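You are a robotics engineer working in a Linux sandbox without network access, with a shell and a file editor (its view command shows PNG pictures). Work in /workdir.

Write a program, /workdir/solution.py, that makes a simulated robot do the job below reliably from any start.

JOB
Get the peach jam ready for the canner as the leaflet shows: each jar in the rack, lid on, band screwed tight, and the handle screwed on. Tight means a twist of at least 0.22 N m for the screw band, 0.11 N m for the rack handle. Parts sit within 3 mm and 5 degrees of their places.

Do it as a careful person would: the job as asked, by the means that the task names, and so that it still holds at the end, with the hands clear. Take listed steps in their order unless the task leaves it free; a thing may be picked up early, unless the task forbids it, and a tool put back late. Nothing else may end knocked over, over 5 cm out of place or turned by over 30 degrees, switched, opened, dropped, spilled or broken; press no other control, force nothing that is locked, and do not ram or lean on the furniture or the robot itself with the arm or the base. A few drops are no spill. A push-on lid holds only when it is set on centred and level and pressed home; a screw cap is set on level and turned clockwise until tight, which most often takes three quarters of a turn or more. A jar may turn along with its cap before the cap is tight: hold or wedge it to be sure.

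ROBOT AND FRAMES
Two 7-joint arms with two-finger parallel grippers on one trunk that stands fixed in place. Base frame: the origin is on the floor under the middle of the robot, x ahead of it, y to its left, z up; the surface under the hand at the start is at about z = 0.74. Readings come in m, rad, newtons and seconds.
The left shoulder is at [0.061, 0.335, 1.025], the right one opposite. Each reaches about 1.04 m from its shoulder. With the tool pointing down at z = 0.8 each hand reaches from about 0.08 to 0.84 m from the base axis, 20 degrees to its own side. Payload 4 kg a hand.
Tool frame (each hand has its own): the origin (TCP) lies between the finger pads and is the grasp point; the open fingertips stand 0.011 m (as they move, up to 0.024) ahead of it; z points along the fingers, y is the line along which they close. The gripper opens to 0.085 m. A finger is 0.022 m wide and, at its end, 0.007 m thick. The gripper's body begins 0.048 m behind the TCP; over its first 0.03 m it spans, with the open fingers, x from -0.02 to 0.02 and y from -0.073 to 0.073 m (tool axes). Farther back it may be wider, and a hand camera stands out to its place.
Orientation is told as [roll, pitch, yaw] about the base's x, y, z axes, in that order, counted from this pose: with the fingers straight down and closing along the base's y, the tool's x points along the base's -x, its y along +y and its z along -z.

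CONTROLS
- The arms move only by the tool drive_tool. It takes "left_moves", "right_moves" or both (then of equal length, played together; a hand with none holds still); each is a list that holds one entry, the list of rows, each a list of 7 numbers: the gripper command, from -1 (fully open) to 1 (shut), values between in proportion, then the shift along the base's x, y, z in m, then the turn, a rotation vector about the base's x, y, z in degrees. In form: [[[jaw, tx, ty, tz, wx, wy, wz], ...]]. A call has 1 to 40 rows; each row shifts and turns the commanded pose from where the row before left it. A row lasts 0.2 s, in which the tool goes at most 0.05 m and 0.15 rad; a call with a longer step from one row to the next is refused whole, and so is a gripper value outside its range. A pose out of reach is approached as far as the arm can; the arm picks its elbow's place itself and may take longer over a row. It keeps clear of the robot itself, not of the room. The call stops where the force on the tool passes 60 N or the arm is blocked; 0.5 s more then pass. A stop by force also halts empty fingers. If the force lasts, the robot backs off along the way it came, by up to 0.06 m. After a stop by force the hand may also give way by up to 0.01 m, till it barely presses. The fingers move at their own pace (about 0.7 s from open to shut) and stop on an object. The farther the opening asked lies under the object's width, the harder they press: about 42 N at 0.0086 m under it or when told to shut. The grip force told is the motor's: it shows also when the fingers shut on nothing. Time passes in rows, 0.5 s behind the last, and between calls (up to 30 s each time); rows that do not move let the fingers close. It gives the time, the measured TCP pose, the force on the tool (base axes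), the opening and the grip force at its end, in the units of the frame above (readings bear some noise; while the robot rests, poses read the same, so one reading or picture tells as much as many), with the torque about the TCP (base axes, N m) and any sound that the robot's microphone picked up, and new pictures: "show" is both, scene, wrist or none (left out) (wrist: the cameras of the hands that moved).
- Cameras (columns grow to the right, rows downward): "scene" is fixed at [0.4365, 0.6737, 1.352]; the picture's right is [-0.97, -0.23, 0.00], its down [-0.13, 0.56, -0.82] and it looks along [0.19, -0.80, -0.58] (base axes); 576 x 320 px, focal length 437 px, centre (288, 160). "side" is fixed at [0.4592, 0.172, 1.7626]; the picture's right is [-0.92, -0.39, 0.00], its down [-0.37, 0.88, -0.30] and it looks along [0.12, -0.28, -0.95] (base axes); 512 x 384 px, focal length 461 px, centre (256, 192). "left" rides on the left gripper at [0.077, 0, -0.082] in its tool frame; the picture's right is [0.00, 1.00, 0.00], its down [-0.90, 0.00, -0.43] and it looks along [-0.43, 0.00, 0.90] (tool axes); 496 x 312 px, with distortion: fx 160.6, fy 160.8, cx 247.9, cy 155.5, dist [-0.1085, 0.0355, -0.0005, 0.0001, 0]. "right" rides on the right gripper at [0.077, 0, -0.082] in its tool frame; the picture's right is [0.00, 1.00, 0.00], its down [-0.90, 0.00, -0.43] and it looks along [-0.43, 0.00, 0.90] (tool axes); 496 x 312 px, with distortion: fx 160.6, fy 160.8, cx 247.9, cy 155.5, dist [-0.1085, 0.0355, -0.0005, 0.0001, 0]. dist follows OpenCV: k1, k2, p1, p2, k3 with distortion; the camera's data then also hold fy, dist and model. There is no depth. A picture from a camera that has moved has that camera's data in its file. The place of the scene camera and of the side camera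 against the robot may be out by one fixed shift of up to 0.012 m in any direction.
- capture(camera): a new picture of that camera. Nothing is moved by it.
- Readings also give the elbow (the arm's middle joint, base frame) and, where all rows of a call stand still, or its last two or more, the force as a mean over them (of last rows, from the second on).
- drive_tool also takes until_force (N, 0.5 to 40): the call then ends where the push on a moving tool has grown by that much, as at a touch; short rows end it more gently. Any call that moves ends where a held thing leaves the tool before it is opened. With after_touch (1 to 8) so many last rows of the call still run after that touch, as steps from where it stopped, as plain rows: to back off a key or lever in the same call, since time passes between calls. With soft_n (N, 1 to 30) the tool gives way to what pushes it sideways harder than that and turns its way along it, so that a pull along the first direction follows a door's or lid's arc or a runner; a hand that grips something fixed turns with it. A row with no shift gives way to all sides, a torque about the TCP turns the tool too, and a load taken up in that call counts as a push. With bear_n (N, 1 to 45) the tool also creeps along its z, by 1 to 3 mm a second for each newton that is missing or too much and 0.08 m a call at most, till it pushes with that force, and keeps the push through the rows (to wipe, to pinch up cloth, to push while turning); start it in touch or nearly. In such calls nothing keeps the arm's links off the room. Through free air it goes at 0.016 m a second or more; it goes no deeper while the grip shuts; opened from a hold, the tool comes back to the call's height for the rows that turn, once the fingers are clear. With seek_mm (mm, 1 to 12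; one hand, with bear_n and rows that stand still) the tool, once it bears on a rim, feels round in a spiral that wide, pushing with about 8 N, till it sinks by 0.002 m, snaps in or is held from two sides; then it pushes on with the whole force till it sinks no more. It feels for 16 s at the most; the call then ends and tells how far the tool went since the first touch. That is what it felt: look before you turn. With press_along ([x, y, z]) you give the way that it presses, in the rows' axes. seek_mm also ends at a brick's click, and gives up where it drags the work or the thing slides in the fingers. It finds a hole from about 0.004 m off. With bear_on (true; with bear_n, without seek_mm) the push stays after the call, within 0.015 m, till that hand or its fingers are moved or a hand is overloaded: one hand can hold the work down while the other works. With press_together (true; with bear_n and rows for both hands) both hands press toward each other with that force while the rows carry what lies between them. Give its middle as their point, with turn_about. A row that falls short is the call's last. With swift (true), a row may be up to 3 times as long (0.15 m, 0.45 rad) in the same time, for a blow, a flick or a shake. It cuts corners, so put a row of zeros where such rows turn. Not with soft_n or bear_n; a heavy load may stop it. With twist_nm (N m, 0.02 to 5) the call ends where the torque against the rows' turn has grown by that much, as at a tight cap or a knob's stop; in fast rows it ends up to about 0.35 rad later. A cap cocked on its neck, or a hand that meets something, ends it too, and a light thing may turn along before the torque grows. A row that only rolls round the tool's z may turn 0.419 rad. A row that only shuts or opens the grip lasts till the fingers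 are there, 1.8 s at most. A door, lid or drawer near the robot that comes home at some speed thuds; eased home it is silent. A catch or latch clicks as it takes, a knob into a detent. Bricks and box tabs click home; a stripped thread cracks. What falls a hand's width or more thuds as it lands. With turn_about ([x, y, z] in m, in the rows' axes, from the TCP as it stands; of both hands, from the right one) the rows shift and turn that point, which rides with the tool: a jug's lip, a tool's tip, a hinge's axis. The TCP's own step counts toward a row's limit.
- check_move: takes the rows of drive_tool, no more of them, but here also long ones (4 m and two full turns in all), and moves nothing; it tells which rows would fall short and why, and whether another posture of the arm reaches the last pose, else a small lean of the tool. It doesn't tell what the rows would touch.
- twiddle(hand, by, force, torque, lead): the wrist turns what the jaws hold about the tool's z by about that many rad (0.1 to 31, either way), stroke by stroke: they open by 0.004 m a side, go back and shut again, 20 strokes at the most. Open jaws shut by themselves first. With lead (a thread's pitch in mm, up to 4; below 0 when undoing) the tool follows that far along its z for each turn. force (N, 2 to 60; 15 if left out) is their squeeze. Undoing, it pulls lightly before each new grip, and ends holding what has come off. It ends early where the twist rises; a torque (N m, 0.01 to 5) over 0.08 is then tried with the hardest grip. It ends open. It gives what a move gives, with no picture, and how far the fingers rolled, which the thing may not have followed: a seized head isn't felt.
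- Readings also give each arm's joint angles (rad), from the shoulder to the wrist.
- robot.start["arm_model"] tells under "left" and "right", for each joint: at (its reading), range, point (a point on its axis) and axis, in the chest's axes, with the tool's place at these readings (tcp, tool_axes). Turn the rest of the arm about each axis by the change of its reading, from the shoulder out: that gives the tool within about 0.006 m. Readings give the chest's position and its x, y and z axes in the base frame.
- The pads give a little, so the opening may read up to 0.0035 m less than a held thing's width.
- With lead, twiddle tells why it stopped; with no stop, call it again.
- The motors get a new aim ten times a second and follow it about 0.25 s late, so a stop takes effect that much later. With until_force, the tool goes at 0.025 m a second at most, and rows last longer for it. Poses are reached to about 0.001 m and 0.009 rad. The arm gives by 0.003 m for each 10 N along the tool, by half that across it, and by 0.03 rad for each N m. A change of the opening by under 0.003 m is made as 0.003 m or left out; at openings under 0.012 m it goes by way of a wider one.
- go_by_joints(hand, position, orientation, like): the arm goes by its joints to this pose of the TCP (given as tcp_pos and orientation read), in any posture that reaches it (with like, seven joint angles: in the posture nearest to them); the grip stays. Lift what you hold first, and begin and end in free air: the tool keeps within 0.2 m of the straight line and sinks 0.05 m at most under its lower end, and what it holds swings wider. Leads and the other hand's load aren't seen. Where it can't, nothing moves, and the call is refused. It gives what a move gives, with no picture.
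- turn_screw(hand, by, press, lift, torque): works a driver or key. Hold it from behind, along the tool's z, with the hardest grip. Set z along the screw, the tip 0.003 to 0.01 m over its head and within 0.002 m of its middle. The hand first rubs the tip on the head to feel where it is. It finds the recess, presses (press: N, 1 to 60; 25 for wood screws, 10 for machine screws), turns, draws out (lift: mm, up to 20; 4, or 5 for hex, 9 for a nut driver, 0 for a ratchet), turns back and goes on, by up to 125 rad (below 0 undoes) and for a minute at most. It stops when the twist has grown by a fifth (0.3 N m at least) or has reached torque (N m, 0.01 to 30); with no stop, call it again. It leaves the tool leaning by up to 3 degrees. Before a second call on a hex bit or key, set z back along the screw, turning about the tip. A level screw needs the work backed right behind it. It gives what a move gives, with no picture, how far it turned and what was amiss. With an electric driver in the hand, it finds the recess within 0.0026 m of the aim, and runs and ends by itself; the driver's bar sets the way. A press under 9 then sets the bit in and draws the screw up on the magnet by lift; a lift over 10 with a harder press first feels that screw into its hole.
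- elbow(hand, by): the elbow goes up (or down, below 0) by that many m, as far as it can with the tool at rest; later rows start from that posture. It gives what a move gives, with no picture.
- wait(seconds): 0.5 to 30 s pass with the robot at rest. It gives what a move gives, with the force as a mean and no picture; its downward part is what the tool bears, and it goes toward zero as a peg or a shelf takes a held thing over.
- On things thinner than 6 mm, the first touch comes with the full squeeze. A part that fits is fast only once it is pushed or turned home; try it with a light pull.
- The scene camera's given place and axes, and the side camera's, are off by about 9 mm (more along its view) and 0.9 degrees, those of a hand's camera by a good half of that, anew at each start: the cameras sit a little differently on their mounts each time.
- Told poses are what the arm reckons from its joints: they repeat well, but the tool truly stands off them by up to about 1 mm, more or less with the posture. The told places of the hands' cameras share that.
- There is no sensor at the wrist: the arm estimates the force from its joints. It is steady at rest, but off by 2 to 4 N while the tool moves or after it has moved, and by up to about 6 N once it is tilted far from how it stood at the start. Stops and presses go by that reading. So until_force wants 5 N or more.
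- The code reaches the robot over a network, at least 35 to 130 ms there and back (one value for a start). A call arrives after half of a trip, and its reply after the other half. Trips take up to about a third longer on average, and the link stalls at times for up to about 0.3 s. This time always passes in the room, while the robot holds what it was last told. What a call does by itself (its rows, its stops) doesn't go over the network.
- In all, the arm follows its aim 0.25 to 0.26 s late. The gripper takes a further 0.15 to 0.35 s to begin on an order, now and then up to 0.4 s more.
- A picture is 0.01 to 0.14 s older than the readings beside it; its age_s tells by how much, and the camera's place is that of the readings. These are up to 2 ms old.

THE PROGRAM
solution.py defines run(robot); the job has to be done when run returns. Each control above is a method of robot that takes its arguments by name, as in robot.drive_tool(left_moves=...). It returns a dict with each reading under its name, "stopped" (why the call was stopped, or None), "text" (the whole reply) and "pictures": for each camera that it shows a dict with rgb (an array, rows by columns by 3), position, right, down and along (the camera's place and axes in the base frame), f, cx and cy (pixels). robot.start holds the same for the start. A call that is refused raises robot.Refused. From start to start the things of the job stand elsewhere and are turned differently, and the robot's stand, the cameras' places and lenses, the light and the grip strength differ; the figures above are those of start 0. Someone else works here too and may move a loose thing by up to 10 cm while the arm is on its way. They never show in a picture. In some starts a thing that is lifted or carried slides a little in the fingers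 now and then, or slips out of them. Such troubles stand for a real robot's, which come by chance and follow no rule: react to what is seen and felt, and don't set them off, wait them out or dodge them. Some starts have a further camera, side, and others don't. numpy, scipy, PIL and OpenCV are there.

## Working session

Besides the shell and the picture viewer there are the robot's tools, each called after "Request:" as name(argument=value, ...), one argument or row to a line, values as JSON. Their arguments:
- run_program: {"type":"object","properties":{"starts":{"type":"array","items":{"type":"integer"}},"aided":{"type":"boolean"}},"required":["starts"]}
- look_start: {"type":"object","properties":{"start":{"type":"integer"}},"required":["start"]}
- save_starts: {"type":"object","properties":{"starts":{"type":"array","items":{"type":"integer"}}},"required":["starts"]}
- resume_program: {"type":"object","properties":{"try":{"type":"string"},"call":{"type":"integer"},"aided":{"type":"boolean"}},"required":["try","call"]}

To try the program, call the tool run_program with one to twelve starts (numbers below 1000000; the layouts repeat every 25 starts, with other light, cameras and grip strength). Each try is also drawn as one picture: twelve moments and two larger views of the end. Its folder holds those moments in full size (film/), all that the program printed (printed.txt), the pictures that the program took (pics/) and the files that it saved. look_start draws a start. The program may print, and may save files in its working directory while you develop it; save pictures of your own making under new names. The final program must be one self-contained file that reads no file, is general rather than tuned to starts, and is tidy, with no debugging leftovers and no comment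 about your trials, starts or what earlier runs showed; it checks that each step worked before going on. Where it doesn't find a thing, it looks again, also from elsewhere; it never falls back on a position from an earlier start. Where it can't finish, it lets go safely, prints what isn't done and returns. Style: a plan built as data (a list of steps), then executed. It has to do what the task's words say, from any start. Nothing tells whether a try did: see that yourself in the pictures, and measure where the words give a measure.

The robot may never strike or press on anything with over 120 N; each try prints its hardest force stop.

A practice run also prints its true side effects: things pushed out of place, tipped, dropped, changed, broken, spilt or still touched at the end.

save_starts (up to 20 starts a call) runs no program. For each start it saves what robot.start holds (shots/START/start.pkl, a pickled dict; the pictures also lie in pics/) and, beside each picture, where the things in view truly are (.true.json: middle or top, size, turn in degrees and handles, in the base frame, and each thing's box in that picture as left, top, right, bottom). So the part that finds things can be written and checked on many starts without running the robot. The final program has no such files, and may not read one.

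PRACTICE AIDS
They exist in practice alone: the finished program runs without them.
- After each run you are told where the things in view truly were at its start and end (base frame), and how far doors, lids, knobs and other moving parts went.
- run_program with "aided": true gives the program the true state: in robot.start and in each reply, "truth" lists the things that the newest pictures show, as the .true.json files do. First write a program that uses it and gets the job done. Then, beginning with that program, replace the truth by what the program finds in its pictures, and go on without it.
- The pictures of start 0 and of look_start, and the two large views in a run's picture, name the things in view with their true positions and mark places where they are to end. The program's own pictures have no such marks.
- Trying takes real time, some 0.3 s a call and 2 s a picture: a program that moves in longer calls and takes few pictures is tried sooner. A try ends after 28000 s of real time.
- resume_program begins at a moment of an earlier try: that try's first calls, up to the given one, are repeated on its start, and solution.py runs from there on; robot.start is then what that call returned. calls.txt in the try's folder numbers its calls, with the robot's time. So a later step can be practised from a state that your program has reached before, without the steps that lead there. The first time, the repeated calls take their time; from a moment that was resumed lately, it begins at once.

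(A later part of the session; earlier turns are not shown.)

```bash
cd /workdir && ls && ls src dev && cat build.sh && wc -l src/*.py && diff -ru src_bak45 src | head -700
```

```text
build.sh
dev
mont.py
pics
runs
shots
solution.py
src
src_bak27
src_bak32
src_bak33
src_bak34
src_bak39
src_bak45
start0
v
dev:
a1.py
a2.py
a3.py
a3b.py
a4.py
a5.py
a6.py
ab.sh
askew.py
base.py
brief.sh
collect.py
corr3L.npy
corr3left.npy
corr3right.npy
corrT3left.npy
corrT3right.npy
data.py
devhooks.py
devtools.py
drop.py
e1.py
e2.py
e3.py
e4.py
e5.py
e6.py
e7.py
e8.py
e9.py
ed.py
fake.py
g1.py
h1.py
h2.py
h3.py
h4.py
held.pkl
lay.py
lib.py
m1.py
m2.py
mounts.pkl
off.py
resume.py
sheet.py
t0.py
t1.py
t10.py
t11.py
t12.py
t13.py
t14.py
t15.py
t16.py
t17.py
t18.py
t19.py
t2.py
t20.py
t21.py
t22.py
t23.py
t24.py
t25.py
t26.py
t27.py
t28.py
t29.py
t3.py
t30.py
t31.py
t32.py
t4.py
t40.py
t41.py
t42.py
t43.py
t44.py
t45.py
t46.py
t47.py
t48.py
t49.py
t5.py
t50.py
t51.py
t52.py
t53.py
t54.py
t55.py
t56.py
t57.py
t58.py
t6.py
t60.py
t61.py
t62.py
t63.py
t7.py
t8.py
t9.py
tb.sh
topple.py
tr.py
truthsight.py
vis.py
x1.py
x2.py

src:
10_geometry.py
15_things.py
20_arm.py
30_camera.py
32_parts.py
34_toppled.py
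40_bench.py
50_steps.py
52_bands.py
53_lying.py
54_handle.py
60_run.py
#!/bin/bash
cd /workdir
case $1 in
 dev) cat src/[1-6]*.py dev/devtools.py dev/devhooks.py > solution.py;;
 final) cat src/[1-6]*.py > solution.py;;
esac
python3 -c "import runpy;runpy.run_path('/workdir/solution.py')"; rm -f out.txt
   249 src/10_geometry.py
   243 src/15_things.py
   192 src/20_arm.py
   288 src/30_camera.py
   341 src/32_parts.py
    81 src/34_toppled.py
   180 src/40_bench.py
   270 src/50_steps.py
   186 src/52_bands.py
   153 src/53_lying.py
   210 src/54_handle.py
    59 src/60_run.py
  2452 total
diff -ru src_bak45/15_things.py src/15_things.py
--- src_bak45/15_things.py	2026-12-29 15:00:58.661420682 +0000
+++ src/15_things.py	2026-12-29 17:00:43.696240637 +0000
@@ -61,6 +61,10 @@
     def lean(self):
         return angle_between(self.axis, UP)
 
+    def shift_under(self, seen):
+        """Take note of where the top is seen, but keep the height and lean that are known."""
+        self.foot = self.foot + at_height(seen.top - self.top, 0.0)
+
     def solids(self):
         return [Cylinder(self.along((low + high) / 2), radius, (high - low) / 2, self.axis)
                 for radius, low, high in self.kind.profile]
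@@ -165,7 +169,17 @@
         return [part for part in self.loose if part.kind is kind]
 
     def toppled(self):
-        return [jar for jar in self.parts(JAR) if jar.lean > 10.0]
+        return [jar for jar in self.parts(JAR) if jar.lean > 25.0]
+
+    def fallen(self):
+        """The loose jars that no longer stand as they did."""
+        return [jar for jar in self.parts(JAR)
+                if jar.lean or all(apart(jar.foot, stand) > 0.006 for stand in self.stands)]
+
+    def room_at(self, slot):
+        """The room that toppled jars leave round this place of the rack."""
+        jar = Part(JAR, at_height(self.rack.ring(slot), JAR.seat))
+        return room_around(jar.points(), [solid for other in self.toppled() for solid in other.solids()], 1.0)
 
     def placed(self):
         return [part for stack in self.stacks for part in stack] + self.mounted
diff -ru src_bak45/20_arm.py src/20_arm.py
--- src_bak45/20_arm.py	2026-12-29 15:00:58.661388842 +0000
+++ src/20_arm.py	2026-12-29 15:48:06.650263082 +0000
@@ -6,6 +6,7 @@
 
 ROWS_PER_CALL = 40
 ROW_SHIFT = 0.04
+CARRY_SHIFT = 0.02
 ROW_TURN = 7.5
 MIDDLE_YAW = 160.0
 PRESS_DOWN = dict(bear_n=8.0, press_along=[0.0, 0.0, -1.0])
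@@ -22,8 +23,8 @@
             for k in range(1, count + 1)]
 
 
-def path_through(corners):
-    return [pose for start, goal in zip(corners, corners[1:]) for pose in between(start, goal)]
+def path_through(corners, shift):
+    return [pose for start, goal in zip(corners, corners[1:]) for pose in between(start, goal, shift)]
 
 
 class Link:
@@ -150,7 +151,7 @@
 
     def go(self, *goals):
         """Move through free air, by way of the goals."""
-        stopped = self.follow(path_through([self.pose, *goals]))
+        stopped = self.follow(path_through([self.pose, *goals], CARRY_SHIFT if self.load else ROW_SHIFT))
         self.check_load()
         if stopped:
             raise Trouble(f"the {self.side} hand was stopped: {stopped}")
diff -ru src_bak45/30_camera.py src/30_camera.py
--- src_bak45/30_camera.py	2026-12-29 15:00:58.661475072 +0000
+++ src/30_camera.py	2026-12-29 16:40:59.958250425 +0000
@@ -112,14 +112,14 @@
         return pixels + normals * offsets[best, None], normals, plain
 
 
-def snap(view, outline, leeway, spans):
-    """Fit a curve to the edges in a picture, looking for them within ever smaller spans of pixels.
+def snap(views, outline, leeway, spans):
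+    """Fit a curve to the edges in some pictures, looking for them within ever smaller spans of pixels.
 
-    outline(x) gives the curve's points and tangents; leeway tells how far from zero each x is
+    outline(view, x) gives the curve's points and tangents; leeway tells how far from zero each x is
     expected. Tells the best x, and the share of the curve in view that then lies on an edge.
     """
     def misses(x):
-        return ((view.project(outline(x)[0]) - edges) * normals).sum(axis=1)
+        return ((np.vstack([view.project(outline(view, x)[0]) for view in views]) - edges) * normals).sum(axis=1)
 
     def costs(x):
         miss = misses(x)
@@ -127,7 +127,7 @@
 
     x = np.zeros(len(leeway))
     for span in spans:
-        edges, normals, plain = view.edges_near(*outline(x), span)
+        edges, normals, plain = map(np.concatenate, zip(*(view.edges_near(*outline(view, x), span) for view in views)))
         weights = np.nan_to_num(plain)
         x = least_squares(costs, x, x_scale=leeway, ftol=1e-4).x
     in_view = max(np.isfinite(plain).sum(), 0.4 * len(plain))
diff -ru src_bak45/32_parts.py src/32_parts.py
--- src_bak45/32_parts.py	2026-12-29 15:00:58.661493512 +0000
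+++ src/32_parts.py	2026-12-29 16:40:59.980113467 +0000
@@ -19,11 +19,11 @@
     support, centre, yaw = plan.best((yaw, plan.support(grain, *square_outline(Board.HALF, yaw)))
                                      for yaw in np.arange(-45.0, 45.0, 2.5))[0]
 
-    def outline(x):
+    def outline(_, x):
         points, normals = square_outline(Board.HALF + x[3], yaw + x[2])
         return centre + [x[0], x[1], 0.0] + points, np.cross(UP, normals)
 
-    x, fit = snap(view, outline, np.array([0.005, 0.005, 2.0, 0.001]), (2.0, 1.5))
+    x, fit = snap([view], outline, np.array([0.005, 0.005, 2.0, 0.001]), (2.0, 1.5))
     return Board(centre + [x[0], x[1], 0.0], yaw + x[2]), (support + fit) / 2
 
 
@@ -100,7 +100,7 @@
         return Part(part.kind, part.foot + [x[0], x[1], 0.0], part.axis)
 
     rims, leeway = rims_shown(view, part), np.array([0.005, 0.005, 0.0001])
-    x, fit = snap(view, lambda x: rim_outline(view, moved(x), rims, x[2]), leeway, (1.5, 1.2))
+    x, fit = snap([view], lambda _, x: rim_outline(view, moved(x), rims, x[2]), leeway, (1.5, 1.2))
     return moved(x), fit
 
 
@@ -110,7 +110,7 @@
     return Part(part.kind, part.along(pivot) + shift - axis * pivot, axis)
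 
 
-def fit_free(view, part, shifts, turns):
+def fit_free(views, part, shifts, turns):
     """A part that may have slid or tipped, fitted to the edges near it; and how well it fits.
 
     The shifts and turns are the ways in which it may be off, each as long as is to be expected.
@@ -118,8 +118,8 @@
     def moved(x):
         return nudged(part, part.kind.height, x[:len(shifts)] @ shifts, x[len(shifts):] @ turns)
 
-    rims, leeway = rims_shown(view, part), np.ones(len(shifts) + len(turns))
-    x, fit = snap(view, lambda x: rim_outline(view, moved(x), rims), leeway, (2.0, 1.5, 1.2))
+    x, fit = snap(views, lambda view, x: rim_outline(view, moved(x), rims_shown(view, part)),
+                  np.ones(len(shifts) + len(turns)), (2.0, 1.5, 1.2))
     return moved(x), fit
 
 
@@ -242,7 +242,7 @@
         guesses += [guess for guess, _ in rim_peaks(view, part.kind, part.foot + UP * rise, 0.015, 0.3)
                     if abs((guess.foot - part.foot) @ hinge) < 0.003][:2]
     shifts = np.array([0.005 * np.cross(hinge, UP), 0.001 * hinge, 0.005 * UP])
-    fits = [(steady, steady_fit)] + [fit_free(view, guess, shifts, 4.0 * hinge[None]) for guess in guesses]
+    fits = [(steady, steady_fit)] + [fit_free([view], guess, shifts, 4.0 * hinge[None]) for guess in guesses]
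     return max((entry for entry in fits if entry[1] > GOOD_FIT), key=lambda entry: merit(*entry), default=[None])[0]
 
 
@@ -281,7 +281,7 @@
     points = handle_outline(view, handle)[0]
     off_knob = np.linalg.norm(np.cross(unit(points - view.place), handle.along(KNOB_MIDDLE) - view.place), axis=1)
     shown = (off_knob > 0.018) | ((points - handle.foot) @ handle.axis > KNOB_MIDDLE - 0.01)
-    x, fit = snap(view, lambda x: [table[shown] for table in handle_outline(view, moved(x))],
+    x, fit = snap([view], lambda _, x: [table[shown] for table in handle_outline(view, moved(x))],
                   np.ones(len(shifts) + len(turns)), (3.0, 2.0, 1.5))
     return moved(x), fit
 
diff -ru src_bak45/34_toppled.py src/34_toppled.py
--- src_bak45/34_toppled.py	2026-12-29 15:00:58.661344242 +0000
+++ src/34_toppled.py	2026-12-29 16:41:58.469937009 +0000
@@ -40,6 +40,16 @@
     return np.where(free > 0.0, reaches.max(axis=0), np.nan)
 
 
+def fit_leaning(views, jar):
+    """A jar that stands nearly upright, fitted to its rim; its outline alone tells too little of its height."""
+    middle = jar.along(JAR_MIDDLE)
+    guesses = [Part(JAR, middle - UP * drop - axis * JAR_MIDDLE, axis)
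+               for drop, axis in product((0.0, 0.004, 0.008, 0.012), (jar.axis, UP))]
+    fits = [fit_free(views, guess, 0.004 * np.eye(3), 8.0 * np.eye(3)[:2]) for guess in guesses]
+    seen = max(fits, key=lambda entry: entry[1])[0]
+    return seen if seen.lean > 6.0 else Part(JAR, seen.top - UP * JAR.height)
+
+
 def fit_toppled(views, place):
     """The jar near a place, however it lies, from the outlines of its jam in several views; or None."""
     def jar_at(x):
diff -ru src_bak45/50_steps.py src/50_steps.py
--- src_bak45/50_steps.py	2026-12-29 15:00:58.661440472 +0000
+++ src/50_steps.py	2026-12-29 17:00:43.698052915 +0000
@@ -22,8 +22,9 @@
 
 def grasp_of(part, yaw, tilt, floor=TABLE):
     """The pose in which the fingers take an upright part by its sides."""
-    tips = max(part.foot[2] + part.kind.grip_height, floor + 0.0015 + corner_drop(tilt))
-    return Pose.putting([0.0, 0.0, tips_ahead(part.kind.width)], at_height(part.foot, tips), yaw, tilt)
+    place = part.along(part.kind.grip_height)
+    tips = at_height(place, max(place[2], floor + 0.0015 + corner_drop(tilt)))
+    return Pose.putting([0.0, 0.0, tips_ahead(part.kind.width)], tips, yaw, tilt)
 
 
 class Stacking(Bench):
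@@ -117,14 +118,15 @@
             view = self.look_from(arm, pose.turned(float(turn), part.foot))
             seen = measure(view, part, within=0.012)
             if seen:
-                part.foot = seen.foot
+                part.shift_under(seen)
                 return self.note_neighbours(view, part)
         raise Trouble(f"the {part.kind.name} is not where it was")
 
     def pick(self, kind, slot):
         """Take up a part of this kind. Tells which arm has it."""
         parts = [part for part in self.scene.parts(kind) if part not in self.scene.toppled()]
-        parts.sort(key=lambda part: (self.scene.is_open_table(part.foot), part.foot[0]))
+        parts.sort(key=lambda part: (self.scene.is_open_table(part.foot),
+                                     apart(part.foot, self.seat_of(JAR, slot)) if kind is JAR else part.foot[0]))
         if not parts:
             raise Trouble(f"no upright {kind.name} is to be seen")
         arm, part, pose = self.plan_fetch(parts, slot)
@@ -140,17 +142,23 @@
             self.travel(arm, over)
         self.reach_round(arm, part, over, pose)
         seen = measure_freely(self.look(arm), part, leeway=0.005)
-        if seen is None or apart(seen.foot, part.foot) > 0.006:
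+        if seen is None or apart(seen.top, part.top) > 0.006:
             raise Trouble(f"the {kind.name} is not between the fingers")
-        part.foot = at_height(seen.foot, part.foot[2])
+        part.shift_under(seen)
         self.take(arm, part, kind.width)
         return arm
 
-    def see_seat(self, arm, slot, pose, aside, turn):
+    def lookouts(self, arm, slot, pose):
+        """Poses from which to see the seat of the load. A jar, being glass, is kept low and on its straight way."""
+        kind, seat = arm.load.kind, self.seat_of(JAR, slot)
+        if kind is JAR:
+            yield pose.shifted(0.1 * heading(bearing(arm.pose.point - pose.point))).raised(RING_TOP + 0.014 - kind.seat)
+        for aside, turn in LOOKOUTS:
+            yield pose.shifted(aside * heading(pose.yaw)).raised(JAR_TOP + 0.025 - kind.seat).turned(turn, seat)
+
+    def see_seat(self, arm, slot, lookout):
         """Look past the held part at what it is to stand on. Tells whether that was seen."""
-        stack = self.scene.stacks[slot]
-        lookout = pose.shifted(aside * heading(pose.yaw)).raised(JAR_TOP + 0.025 - arm.load.kind.seat)
-        view = self.look_from(arm, lookout.turned(turn, self.seat_of(JAR, slot)))
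+        stack, view = self.scene.stacks[slot], self.look_from(arm, lookout)
         view.hide([arm.load.in_base(view.pose)])
         rack = track_rack(view, self.scene.rack)
         if rack:
@@ -200,8 +208,8 @@
         """
         kind, stack = arm.load.kind, self.scene.stacks[slot]
         gap = (stack[-1].top[2] if stack else RING_TOP) + 0.01 - kind.seat
-        for lookout in LOOKOUTS:
-            if self.see_seat(arm, slot, pose, *lookout):
+        for lookout in self.lookouts(arm, slot, pose):
+            if self.see_seat(arm, slot, lookout):
                 seat = self.seat_of(kind, slot)
                 self.travel(arm, arm.load.upright_at(seat, pose.yaw).raised(gap + 0.004))
                 if self.seat_load(arm, seat, pose.yaw, gap) or kind is LID:
@@ -229,7 +237,10 @@
         return see_cocked_band(views, lid)
 
     def review(self, slot):
-        """Look what stands in a place of the rack after a mishap there: a part may have come off or dropped in."""
+        """Look what stands in a place of the rack after a mishap there: a part may have come off or dropped in.
+
+        A jar that has dropped in counts as loose: from above it looks the same when it is caught on its ring.
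+        """
         scene, stack = self.scene, self.scene.stacks[slot]
         arm = self.use(self.arms_for(scene.rack.ring(slot))[0])
         arm.opening = MAX_OPENING
@@ -248,7 +259,7 @@
             del stack[1:]
             return
         uppermost = max(sightings, key=lambda sighting: fit_upright(*sighting)[1])[1]
-        in_place = apart(uppermost.foot, self.seat_of(uppermost.kind, slot)) < WELL_SET[uppermost.kind]
+        in_place = stack and apart(uppermost.foot, self.seat_of(uppermost.kind, slot)) < WELL_SET[uppermost.kind]
         del stack[LAYERS.index(uppermost.kind):]
         (stack if in_place else scene.loose).append(uppermost)
 
diff -ru src_bak45/53_lying.py src/53_lying.py
--- src_bak45/53_lying.py	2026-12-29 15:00:58.661583252 +0000
+++ src/53_lying.py	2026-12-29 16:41:58.471275498 +0000
@@ -110,8 +110,8 @@
                 move = self.plan_move(jar, [laid], TURNING_SLANTS, [jar])
         return move
 
-    def see_toppled(self, jar):
-        """A toppled jar, measured from close by and from several sides."""
+    def see_fallen(self, jar):
+        """A fallen jar, measured from close by and from several sides."""
         scene, middle = self.scene, jar.along(JAR_MIDDLE)
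         arm = self.use(self.arms_for(middle)[0])
         arm.opening = MAX_OPENING
@@ -119,16 +119,18 @@
                  for yaw, tilt in ((270.0, 0.0), (210.0, -5.0), (180.0, STRAIGHT_DOWN), (150.0, -5.0), (90.0, 0.0))]
         scene.loose.remove(jar)
         seen = fit_toppled(scene.without_jars(views), middle)
-        if seen is None:
-            raise Trouble("the toppled jar is not where it was")
-        scene.loose.append(seen)
-        return seen
+        if seen:
+            jar = fit_leaning(views, seen) if seen.lean < 30.0 else seen
+        elif jar.lean:
+            raise Trouble("the fallen jar is not where it was")
+        scene.loose.append(jar)
+        return jar
 
     def stand_up(self, jar):
-        """Stand a toppled jar on the tray, if there is room to do so."""
+        """Measure a fallen jar; if it has toppled and there is room to do so, stand it on the tray."""
         for _ in range(3):
-            jar = self.see_toppled(jar)
-            move = self.plan_righting(jar)
+            jar = self.see_fallen(jar)
+            move = self.plan_righting(jar) if jar in self.scene.toppled() else None
             if move is None:
                 return
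             grasp, laid, pose = move
@@ -139,8 +141,13 @@
             jar = laid
 
     def place_jar(self, slot):
+        """Fill this place of the rack. While a toppled jar blocks it, fill others, which makes room on the tray."""
         scene = self.scene
         scene.stands = scene.stands or [jar.foot for jar in scene.parts(JAR)]
-        for jar in scene.toppled():
-            self.stand_up(jar)
-        self.fill(slot, JAR)
+        while not scene.stacks[slot]:
+            for jar in scene.fallen():
+                self.stand_up(jar)
+            free = [place for place in range(4) if not scene.stacks[place] and scene.room_at(place) > 0.005]
+            if not free:
+                raise Trouble("a toppled jar blocks the rack")
+            self.fill(slot if slot in free else max(free, key=scene.room_at), JAR)
diff -ru src_bak45/60_run.py src/60_run.py
--- src_bak45/60_run.py	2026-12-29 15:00:58.661462592 +0000
+++ src/60_run.py	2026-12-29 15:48:06.655458108 +0000
@@ -6,6 +6,7 @@
 
 VARIATIONS = (0.0, 0.0, 60.0, -60.0, 110.0, -110.0, 30.0, -30.0)    # one for each attempt at a step
 SLOTS = (0, 3, 1, 2)
+JAR_SLOTS = (3, 2, 0, 1)    # those farthest from the tray first, so that no jar passes over another
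 SLOT_NAMES = ("far left", "near left", "near right", "far right")
 
 
@@ -22,7 +23,7 @@
     plan += [Step("find the rack", job.find_rack)]
     plan += [Step(f"check the {arm.side} hand's camera", job.calibrate, (arm,)) for arm in arms]
     plan += [Step("find the parts", job.survey), Step("draw the rack within reach", job.draw_rack)]
-    plan += [Step(f"set the {SLOT_NAMES[slot]} jar in the rack", job.place_jar, (slot,)) for slot in SLOTS]
+    plan += [Step(f"set the {SLOT_NAMES[slot]} jar in the rack", job.place_jar, (slot,)) for slot in JAR_SLOTS]
     plan += [Step(f"set the {SLOT_NAMES[slot]} lid on its jar", job.fill, (slot, LID)) for slot in SLOTS]
     for slot in SLOTS:
         plan += [Step(f"set the {SLOT_NAMES[slot]} band on its jar", job.fill, (slot, BAND)),
```

```bash
cd /workdir && cat src/10_geometry.py src/15_things.py
```

```text
"""Get four jars of jam ready for the canner: jars into the rack, lids on, bands tight, handle on.

Lengths are in metres and angles in degrees, in the robot's base frame.
"""
from dataclasses import dataclass, field
from functools import lru_cache
from itertools import chain, product

import cv2
import numpy as np
from scipy.optimize import least_squares
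from scipy.spatial.transform import Rotation

UP = np.array([0.0, 0.0, 1.0])


class Trouble(Exception):
    """A step did not work out as it should."""


# ---------------------------------------------------------------------------
# Geometry
# ---------------------------------------------------------------------------

def unit(vector):
    return vector / np.linalg.norm(vector, axis=-1, keepdims=True)


def heading(angle):
    """The level unit vector that points at this angle from the base's x."""
    return np.array([np.cos(np.radians(angle)), np.sin(np.radians(angle)), 0.0])


def bearing(vector):
    return float(np.degrees(np.arctan2(vector[1], vector[0])))


def wrapped(angle, period=360.0):
    return (angle + period / 2) % period - period / 2


def apart(a, b):
    """The distance of two points as seen from above."""
    return float(np.hypot(a[0] - b[0], a[1] - b[1]))


def at_height(point, z):
    return np.array([point[0], point[1], z])


def angle_between(a, b):
    return float(np.degrees(np.arccos(np.clip(unit(a) @ unit(b), -1.0, 1.0))))


def across(axis):
    """Two unit vectors square to the axis and to each other."""
    first = unit(np.cross(axis, np.eye(3)[np.argmin(np.abs(axis))]))
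    return first, np.cross(axis, first)


def spokes(axis, count):
    """Unit vectors spread evenly round the axis."""
    first, second = across(axis)
    angles = np.arange(count)[:, None] * 2.0 * np.pi / count
    return np.cos(angles) * first + np.sin(angles) * second


def spin(angle):
    """The turn about the vertical, as a matrix."""
    return Rotation.from_euler("z", angle, degrees=True).as_matrix()


FINGERS_DOWN = np.diag([-1.0, 1.0, -1.0])


@lru_cache(maxsize=20000)
def tool_axes(yaw, tilt=0.0, roll=0.0):
    """The tool's axes: leaning toward its camera by tilt, sideways by roll, then turned by yaw."""
    return Rotation.from_euler("ZXY", [yaw, roll, -tilt], degrees=True).as_matrix() @ FINGERS_DOWN


@dataclass
class Pose:
    """A pose of the tool. The yaw is not wrapped, so it also tells how far the wrist is wound."""
    point: np.ndarray
    yaw: float
    tilt: float = 0.0
    roll: float = 0.0

    @classmethod
    def putting(cls, local, place, yaw, tilt=0.0, roll=0.0):
        """The pose that brings a point, given in the tool's frame, to a place."""
        return cls(place - tool_axes(yaw, tilt, roll) @ np.asarray(local), yaw, tilt, roll)

    @classmethod
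    def from_axes(cls, point, axes, near_yaw):
        """The pose with these axes whose yaw lies nearest to near_yaw."""
        yaw, roll, pitch = Rotation.from_matrix(axes @ FINGERS_DOWN).as_euler("ZXY", degrees=True).tolist()
        return cls(point, float(near_yaw + wrapped(yaw - near_yaw)), -pitch, roll)

    @property
    def angles(self):
        return np.array([self.yaw, self.tilt, self.roll])

    @property
    def axes(self):
        return tool_axes(self.yaw, self.tilt, self.roll)

    def to_base(self, local):
        return self.point + np.asarray(local) @ self.axes.T

    def shifted(self, shift):
        return Pose(self.point + shift, self.yaw, self.tilt, self.roll)

    def raised(self, height):
        return self.shifted(UP * height)

    def raised_to(self, z):
        return self.raised(max(z - self.point[2], 0.0))

    def backed(self, distance):
        return self.shifted(-distance * self.axes[:, 2])

    def tipped(self, angle):
        return Pose(self.point, self.yaw, self.tilt + angle, self.roll)

    def turned(self, angle, centre):
        """This pose after a turn about the vertical through centre."""
        return Pose(centre + spin(angle) @ (self.point - centre), self.yaw + angle, self.tilt, self.roll)


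@dataclass
class Box:
    centre: np.ndarray
    half: np.ndarray
    axes: np.ndarray

    @property
    def extent(self):
        return float(np.linalg.norm(self.half))

    def gap(self, points):
        """The signed distance of the nearest of the points."""
        over = np.abs((points - self.centre) @ self.axes) - self.half
        return float((np.linalg.norm(np.maximum(over, 0.0), axis=1) + np.minimum(over.max(axis=1), 0.0)).min())


@dataclass
class Cylinder:
    centre: np.ndarray
    radius: float
    half: float
    axis: np.ndarray

    @classmethod
    def standing(cls, place, radius, foot, top):
        return cls(at_height(place, (foot + top) / 2), radius, (top - foot) / 2, UP)

    @property
    def extent(self):
        return float(np.hypot(self.radius, self.half))

    def gap(self, points):
        """The signed distance of the nearest of the points."""
        offset = points - self.centre
        along = offset @ self.axis
        out = np.sqrt(np.maximum((offset ** 2).sum(axis=1) - along ** 2, 0.0)) - self.radius
        up = np.abs(along) - self.half
        return float((np.hypot(np.maximum(out, 0.0), np.maximum(up, 0.0))
                      + np.minimum(np.maximum(out, up), 0.0)).min())


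# ---------------------------------------------------------------------------
# The hand's shape
# ---------------------------------------------------------------------------

MAX_OPENING = 0.085
FINGER_HALF_WIDTH = 0.011
FINGER_ROOM = 0.014    # how much wider than a part the fingers open round it
WRIST_BEHIND = 0.31
CAMERA_PLACE = np.array([0.077, 0.0, -0.0815])
CAMERA_AXES = np.array([[0.0, 1.0, 0.0], [-0.9027, 0.0, -0.4303], [-0.4303, 0.0, 0.9027]]).T


def tips_ahead(opening):
    """How far the fingertips stand ahead of the TCP at this opening."""
    return float(np.interp(opening, [0.006, 0.03, 0.05, 0.06, 0.072, 0.085],
                           [0.0241, 0.0234, 0.0209, 0.0188, 0.0155, 0.0106]))


def gripper_spans(opening):
    """The fingers and the palm as boxes in the tool's frame, each as its (x, y, z) ranges."""
    h, tip = opening / 2, tips_ahead(opening)
    finger = [((-0.011, 0.011), (h, h + 0.008), (tip - 0.038, tip)),
              ((-0.014, 0.014), (h, h + 0.018), (tip - 0.052, tip - 0.034)),
              ((-0.014, 0.014), (h + 0.012, h + 0.032), (tip - 0.068, tip - 0.043)),
              ((-0.014, 0.014), (0.03, max(h + 0.032, 0.068)), (-0.09, tip - 0.068))]
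    mirrored = [(x, (-y[1], -y[0]), z) for x, y, z in finger]
    return np.array(finger + mirrored + [((-0.02, 0.02), (-0.04, 0.04), (-0.09, -0.046))])


def hand_spans(opening):
    """The gripper's boxes, and those of its knuckles, its plug and the camera."""
    h, tip = opening / 2, tips_ahead(opening)
    return np.vstack([gripper_spans(opening),
                      [((-0.0195, 0.0195), (h * 0.6, h + 0.014), (tip - 0.06, tip - 0.039)),
                       ((-0.0195, 0.0195), (-h - 0.014, -h * 0.6), (tip - 0.06, tip - 0.039)),
                       ((-0.058, -0.03), (-0.02, 0.02), (-0.112, -0.072)),
                       ((0.03, 0.08), (-0.008, 0.008), (-0.125, -0.09)),
                       ((0.068, 0.1), (-0.014, 0.014), (-0.112, -0.072)),
                       ((0.03, 0.08), (-0.046, 0.046), (-0.165, -0.122))]])


WRIST = Cylinder(np.array([0.0, 0.0, -0.22]), 0.042, 0.135, UP)


@lru_cache(maxsize=64)
def hand_points(opening):
    """Points on the hand's surface, in the tool's frame."""
    clouds = []
    for span in hand_spans(opening):
        pitch = 0.006 if span[2, 1] > 0 else 0.012
        ticks = [np.linspace(lo, hi, int(np.ceil((hi - lo) / pitch)) + 1) for lo, hi in span]
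        grid = np.stack(np.meshgrid(*ticks), axis=-1).reshape(-1, 3)
        clouds.append(grid[((grid == span[:, 0]) | (grid == span[:, 1])).any(axis=1)])
    clouds.append([WRIST.centre + WRIST.radius * heading(a) + UP * z
                   for a in range(0, 360, 30) for z in np.linspace(-WRIST.half, WRIST.half, 12)])
    return np.vstack(clouds)


def hand_solids(pose, opening):
    boxes = [Box(pose.to_base(span.mean(axis=1)), np.ptp(span, axis=1) / 2, pose.axes)
             for span in hand_spans(opening)]
    return boxes + [Cylinder(pose.to_base(WRIST.centre), WRIST.radius, WRIST.half, pose.axes[:, 2])]


def room_around(points, solids, enough):
    """The room between the points and the solids, counted up to enough."""
    room = enough
    for solid in solids:
        near = points[((points - solid.centre) ** 2).sum(axis=1) < (solid.extent + max(room, 0.0)) ** 2]
        if len(near):
            room = min(room, solid.gap(near))
    return room


def clearance(pose, opening, solids, enough=0.01):
    """The room between the hand at this pose and the solids."""
    return room_around(pose.to_base(hand_points(round(opening, 3))), solids, enough)


# ---------------------------------------------------------------------------
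# The things on the table
# ---------------------------------------------------------------------------

TABLE = 0.74
TRAY_FLOOR = TABLE + 0.004
TRAY_RIM = TABLE + 0.01
BOARD_FLOOR = TABLE + 0.008
BOARD_RIM = TABLE + 0.013
PEG_TOP = TABLE + 0.021
RACK_FLOOR = TABLE + 0.009
RING_TOP = TABLE + 0.033
BOSS_TOP = TABLE + 0.021
STUD_TOP = TABLE + 0.033
JAR_TOP = RACK_FLOOR + 0.062


@dataclass(frozen=True)
class Kind:
    """A kind of part: a stack of cylinders, each as (radius, from, to) along the axis from its foot."""
    name: str
    profile: tuple
    width: float          # where the fingers take it
    grip_height: float    # of the fingertips over its foot
    squeeze: float        # how far under its width the jaws are sent
    seat: float           # the height of its foot when it has been set in its place

    @property
    def height(self):
        return self.profile[-1][2]

    @property
    def opening(self):
        return self.width + FINGER_ROOM


JAR = Kind("jar", ((0.028, 0.0, 0.062),), 0.056, 0.03, 0.02, RACK_FLOOR)
LID = Kind("lid", ((0.0255, 0.0, 0.004),), 0.051, -0.002, 0.004, JAR_TOP - 0.002)
BAND = Kind("band", ((0.0285, 0.0, 0.014),), 0.057, 0.002, 0.006, JAR_TOP - 0.004)
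STUD = Kind("stud", ((0.003, 0.0, STUD_TOP - BOSS_TOP),), 0.006, 0.0025, 0.006, BOSS_TOP)
HANDLE = Kind("handle", ((0.01, 0.0, 0.003), (0.0065, 0.003, 0.017), (0.003, 0.017, 0.096), (0.016, 0.096, 0.114)),
              0.006, 0.066, 0.01, BOSS_TOP + 0.003)


@dataclass(eq=False)
class Part:
    kind: Kind
    foot: np.ndarray
    axis: np.ndarray = field(default_factory=UP.copy)

    def along(self, height):
        return self.foot + self.axis * height

    @property
    def top(self):
        return self.along(self.kind.height)

    @property
    def lean(self):
        return angle_between(self.axis, UP)

    def shift_under(self, seen):
        """Take note of where the top is seen, but keep the height and lean that are known."""
        self.foot = self.foot + at_height(seen.top - self.top, 0.0)

    def solids(self):
        return [Cylinder(self.along((low + high) / 2), radius, (high - low) / 2, self.axis)
                for radius, low, high in self.kind.profile]

    def points(self):
        """Points on the part's surface."""
        return np.vstack([self.along(height) + radius * spokes(self.axis, 16)
                          for radius, low, high in self.kind.profile
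                          for height in np.linspace(low, high, 2 + int((high - low) / 0.012))])

    def in_tool(self, pose):
        return Part(self.kind, (self.foot - pose.point) @ pose.axes, self.axis @ pose.axes)

    def in_base(self, pose):
        return Part(self.kind, pose.to_base(self.foot), pose.axes @ self.axis)

    def upright_at(self, place, yaw):
        """For a part given in the tool's frame: the tool's pose that stands it on a place."""
        tilt = np.degrees(np.arctan2(-self.axis[0], -self.axis[2]))
        return Pose.putting(self.foot, place, yaw, float(tilt), float(np.degrees(np.arcsin(self.axis[1]))))


@dataclass
class Rack:
    centre: np.ndarray
    yaw: float

    RADIUS = 0.096
    HOLE_RADIUS = 0.0036
    HOLE_CIRCLES = ((0.024, 8), (0.044, 12), (0.064, 20), (0.083, 24))

    def ring(self, slot):
        return self.centre + 0.0594 * heading(self.yaw + 45.0 + 90.0 * slot)

    def holes(self):
        return np.array([self.centre + radius * heading(self.yaw + 360.0 * k / count)
                         for radius, count in self.HOLE_CIRCLES for k in range(count)])

    def rings(self):
        return [Cylinder.standing(self.ring(slot), 0.0325, TABLE, RING_TOP) for slot in range(4)]

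    def disc(self):
        return Cylinder.standing(self.centre, self.RADIUS, TABLE, RACK_FLOOR)


@dataclass
class Board:
    centre: np.ndarray
    yaw: float

    HALF = 0.125
    PITCH = 0.078

    def cell(self, ahead, left):
        return self.centre + spin(self.yaw) @ [ahead * self.PITCH, left * self.PITCH, 0.0]

    def pegs(self):
        """Where the lids rest."""
        return [self.cell(ahead, left) for ahead, left in product((-1, 0), (0, 1))]

    def covers(self, point):
        return bool(np.abs((point - self.centre) @ spin(self.yaw))[:2].max() < self.HALF)

    def floor(self):
        return Box(at_height(self.centre, TABLE), np.array([self.HALF, self.HALF, BOARD_FLOOR - TABLE]), spin(self.yaw))

    def solids(self):
        """The rim, the corner posts, the lids' pegs and the handle's pin."""
        sides = [self.yaw + 90.0 * k for k in range(4)]
        rim = [Box(at_height(self.centre + 0.1225 * heading(side), TABLE),
                   np.array([0.0025, self.HALF, BOARD_RIM - TABLE]), spin(side)) for side in sides]
        posts = [Cylinder.standing(self.centre + 0.1715 * heading(side + 45.0), 0.0045, TABLE, TABLE + 0.026)
                 for side in sides]
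        pegs = [Cylinder.standing(peg, 0.013, TABLE, PEG_TOP) for peg in self.pegs()]
        return rim + posts + pegs + [Cylinder.standing(self.cell(1, -1), 0.002, TABLE, PEG_TOP)]


LEAFLET_HALF = 0.21


def leaflet_solid(middle, facing):
    """The leaflet, leaning back from the middle of its lower edge."""
    axes = spin(facing) @ Rotation.from_euler("y", 32.0, degrees=True).as_matrix()
    half = np.array([0.03, LEAFLET_HALF + 0.005, 0.165])
    return Box(middle + axes @ (half * [1.0, 0.0, 1.0]), half, axes)


class Scene:
    """What is known of the table."""

    def __init__(self):
        self.rack = None
        self.board = None
        self.leaflet = None
        self.loose = []
        self.strays = []
        self.stacks = [[] for _ in range(4)]
        self.mounted = []
        self.stands = []    # where the jars stood on their tray

    def parts(self, kind):
        return [part for part in self.loose if part.kind is kind]

    def toppled(self):
        return [jar for jar in self.parts(JAR) if jar.lean > 25.0]

    def fallen(self):
        """The loose jars that no longer stand as they did."""
        return [jar for jar in self.parts(JAR)
                if jar.lean or all(apart(jar.foot, stand) > 0.006 for stand in self.stands)]

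    def room_at(self, slot):
        """The room that toppled jars leave round this place of the rack."""
        jar = Part(JAR, at_height(self.rack.ring(slot), JAR.seat))
        return room_around(jar.points(), [solid for other in self.toppled() for solid in other.solids()], 1.0)

    def placed(self):
        return [part for stack in self.stacks for part in stack] + self.mounted

    def missing(self, kind):
        """How many parts of this kind are neither in their places nor known to lie about."""
        return (1 if kind is HANDLE else 4) - sum(part.kind is kind for part in self.loose + self.placed())

    def loose_near(self, part):
        """The loose parts that take up some of the same room as this one."""
        return [other for other in self.loose if room_around(part.points(), other.solids(), 0.0) < -0.003
                or apart(part.foot, other.foot) < 0.02]

    def is_open_table(self, point, margin=0.015):
        """Whether a loose thing may lie at this point: on the table, and neither in the rack nor on the leaflet."""
        if self.leaflet:
            ahead, aside, _ = (at_height(point, TABLE) - self.leaflet.centre) @ self.leaflet.axes
            if ahead > -self.leaflet.half[0] and abs(aside) < self.leaflet.half[1] + 0.05:
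                return False
        return 0.3 < point[0] < 1.0 and abs(point[1]) < 0.62 and apart(point, self.rack.centre) > Rack.RADIUS + margin

    def floor_at(self, point):
        if self.rack and apart(point, self.rack.centre) < Rack.RADIUS:
            return RACK_FLOOR
        return BOARD_FLOOR if self.board and self.board.covers(point) else TABLE

    def rest_for(self, kind, point):
        """The height at which a loose part is likely to stand at this point."""
        if kind is LID and self.board and any(apart(point, peg) < 0.016 for peg in self.board.pegs()):
            return PEG_TOP
        return max(self.floor_at(point), TRAY_FLOOR if kind is JAR else TABLE)

    def is_unusual(self, part):
        """Whether this is a lid off the board's pegs, or a handle that stands off its pin."""
        if part.kind is HANDLE:
            return part.lean < 20.0 and not (self.board and apart(part.foot, self.board.cell(1, -1)) < 0.015)
        return part.kind is LID and part.foot[2] < PEG_TOP

    def without_jars(self, views):
        """The views, with the jars that are known left out."""
        for view in views:
            view.hide([part for part in self.loose + self.placed() if part.kind is JAR])
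        return views

    def floors(self):
        table = Box(np.array([0.7, 0.0, TABLE - 0.1]), np.array([0.5, 1.0, 0.1]), np.eye(3))
        return [table] + ([self.rack.disc()] if self.rack else []) + ([self.board.floor()] if self.board else [])

    def solids(self, but=()):
        parts = self.loose + self.strays + self.placed()
        solids = [solid for part in parts if part not in but for solid in part.solids()]
        solids += self.rack.rings() if self.rack else []
        solids += self.board.solids() if self.board else []
        return solids + ([self.leaflet] if self.leaflet else [])

    def move_rack(self, rack):
        """Take note of where the rack is now; what stands in it goes along."""
        for part in self.placed():
            offset = spin(rack.yaw - self.rack.yaw) @ (part.foot - self.rack.centre)
            part.foot = at_height(rack.centre + offset, part.foot[2])
        self.rack = rack
```

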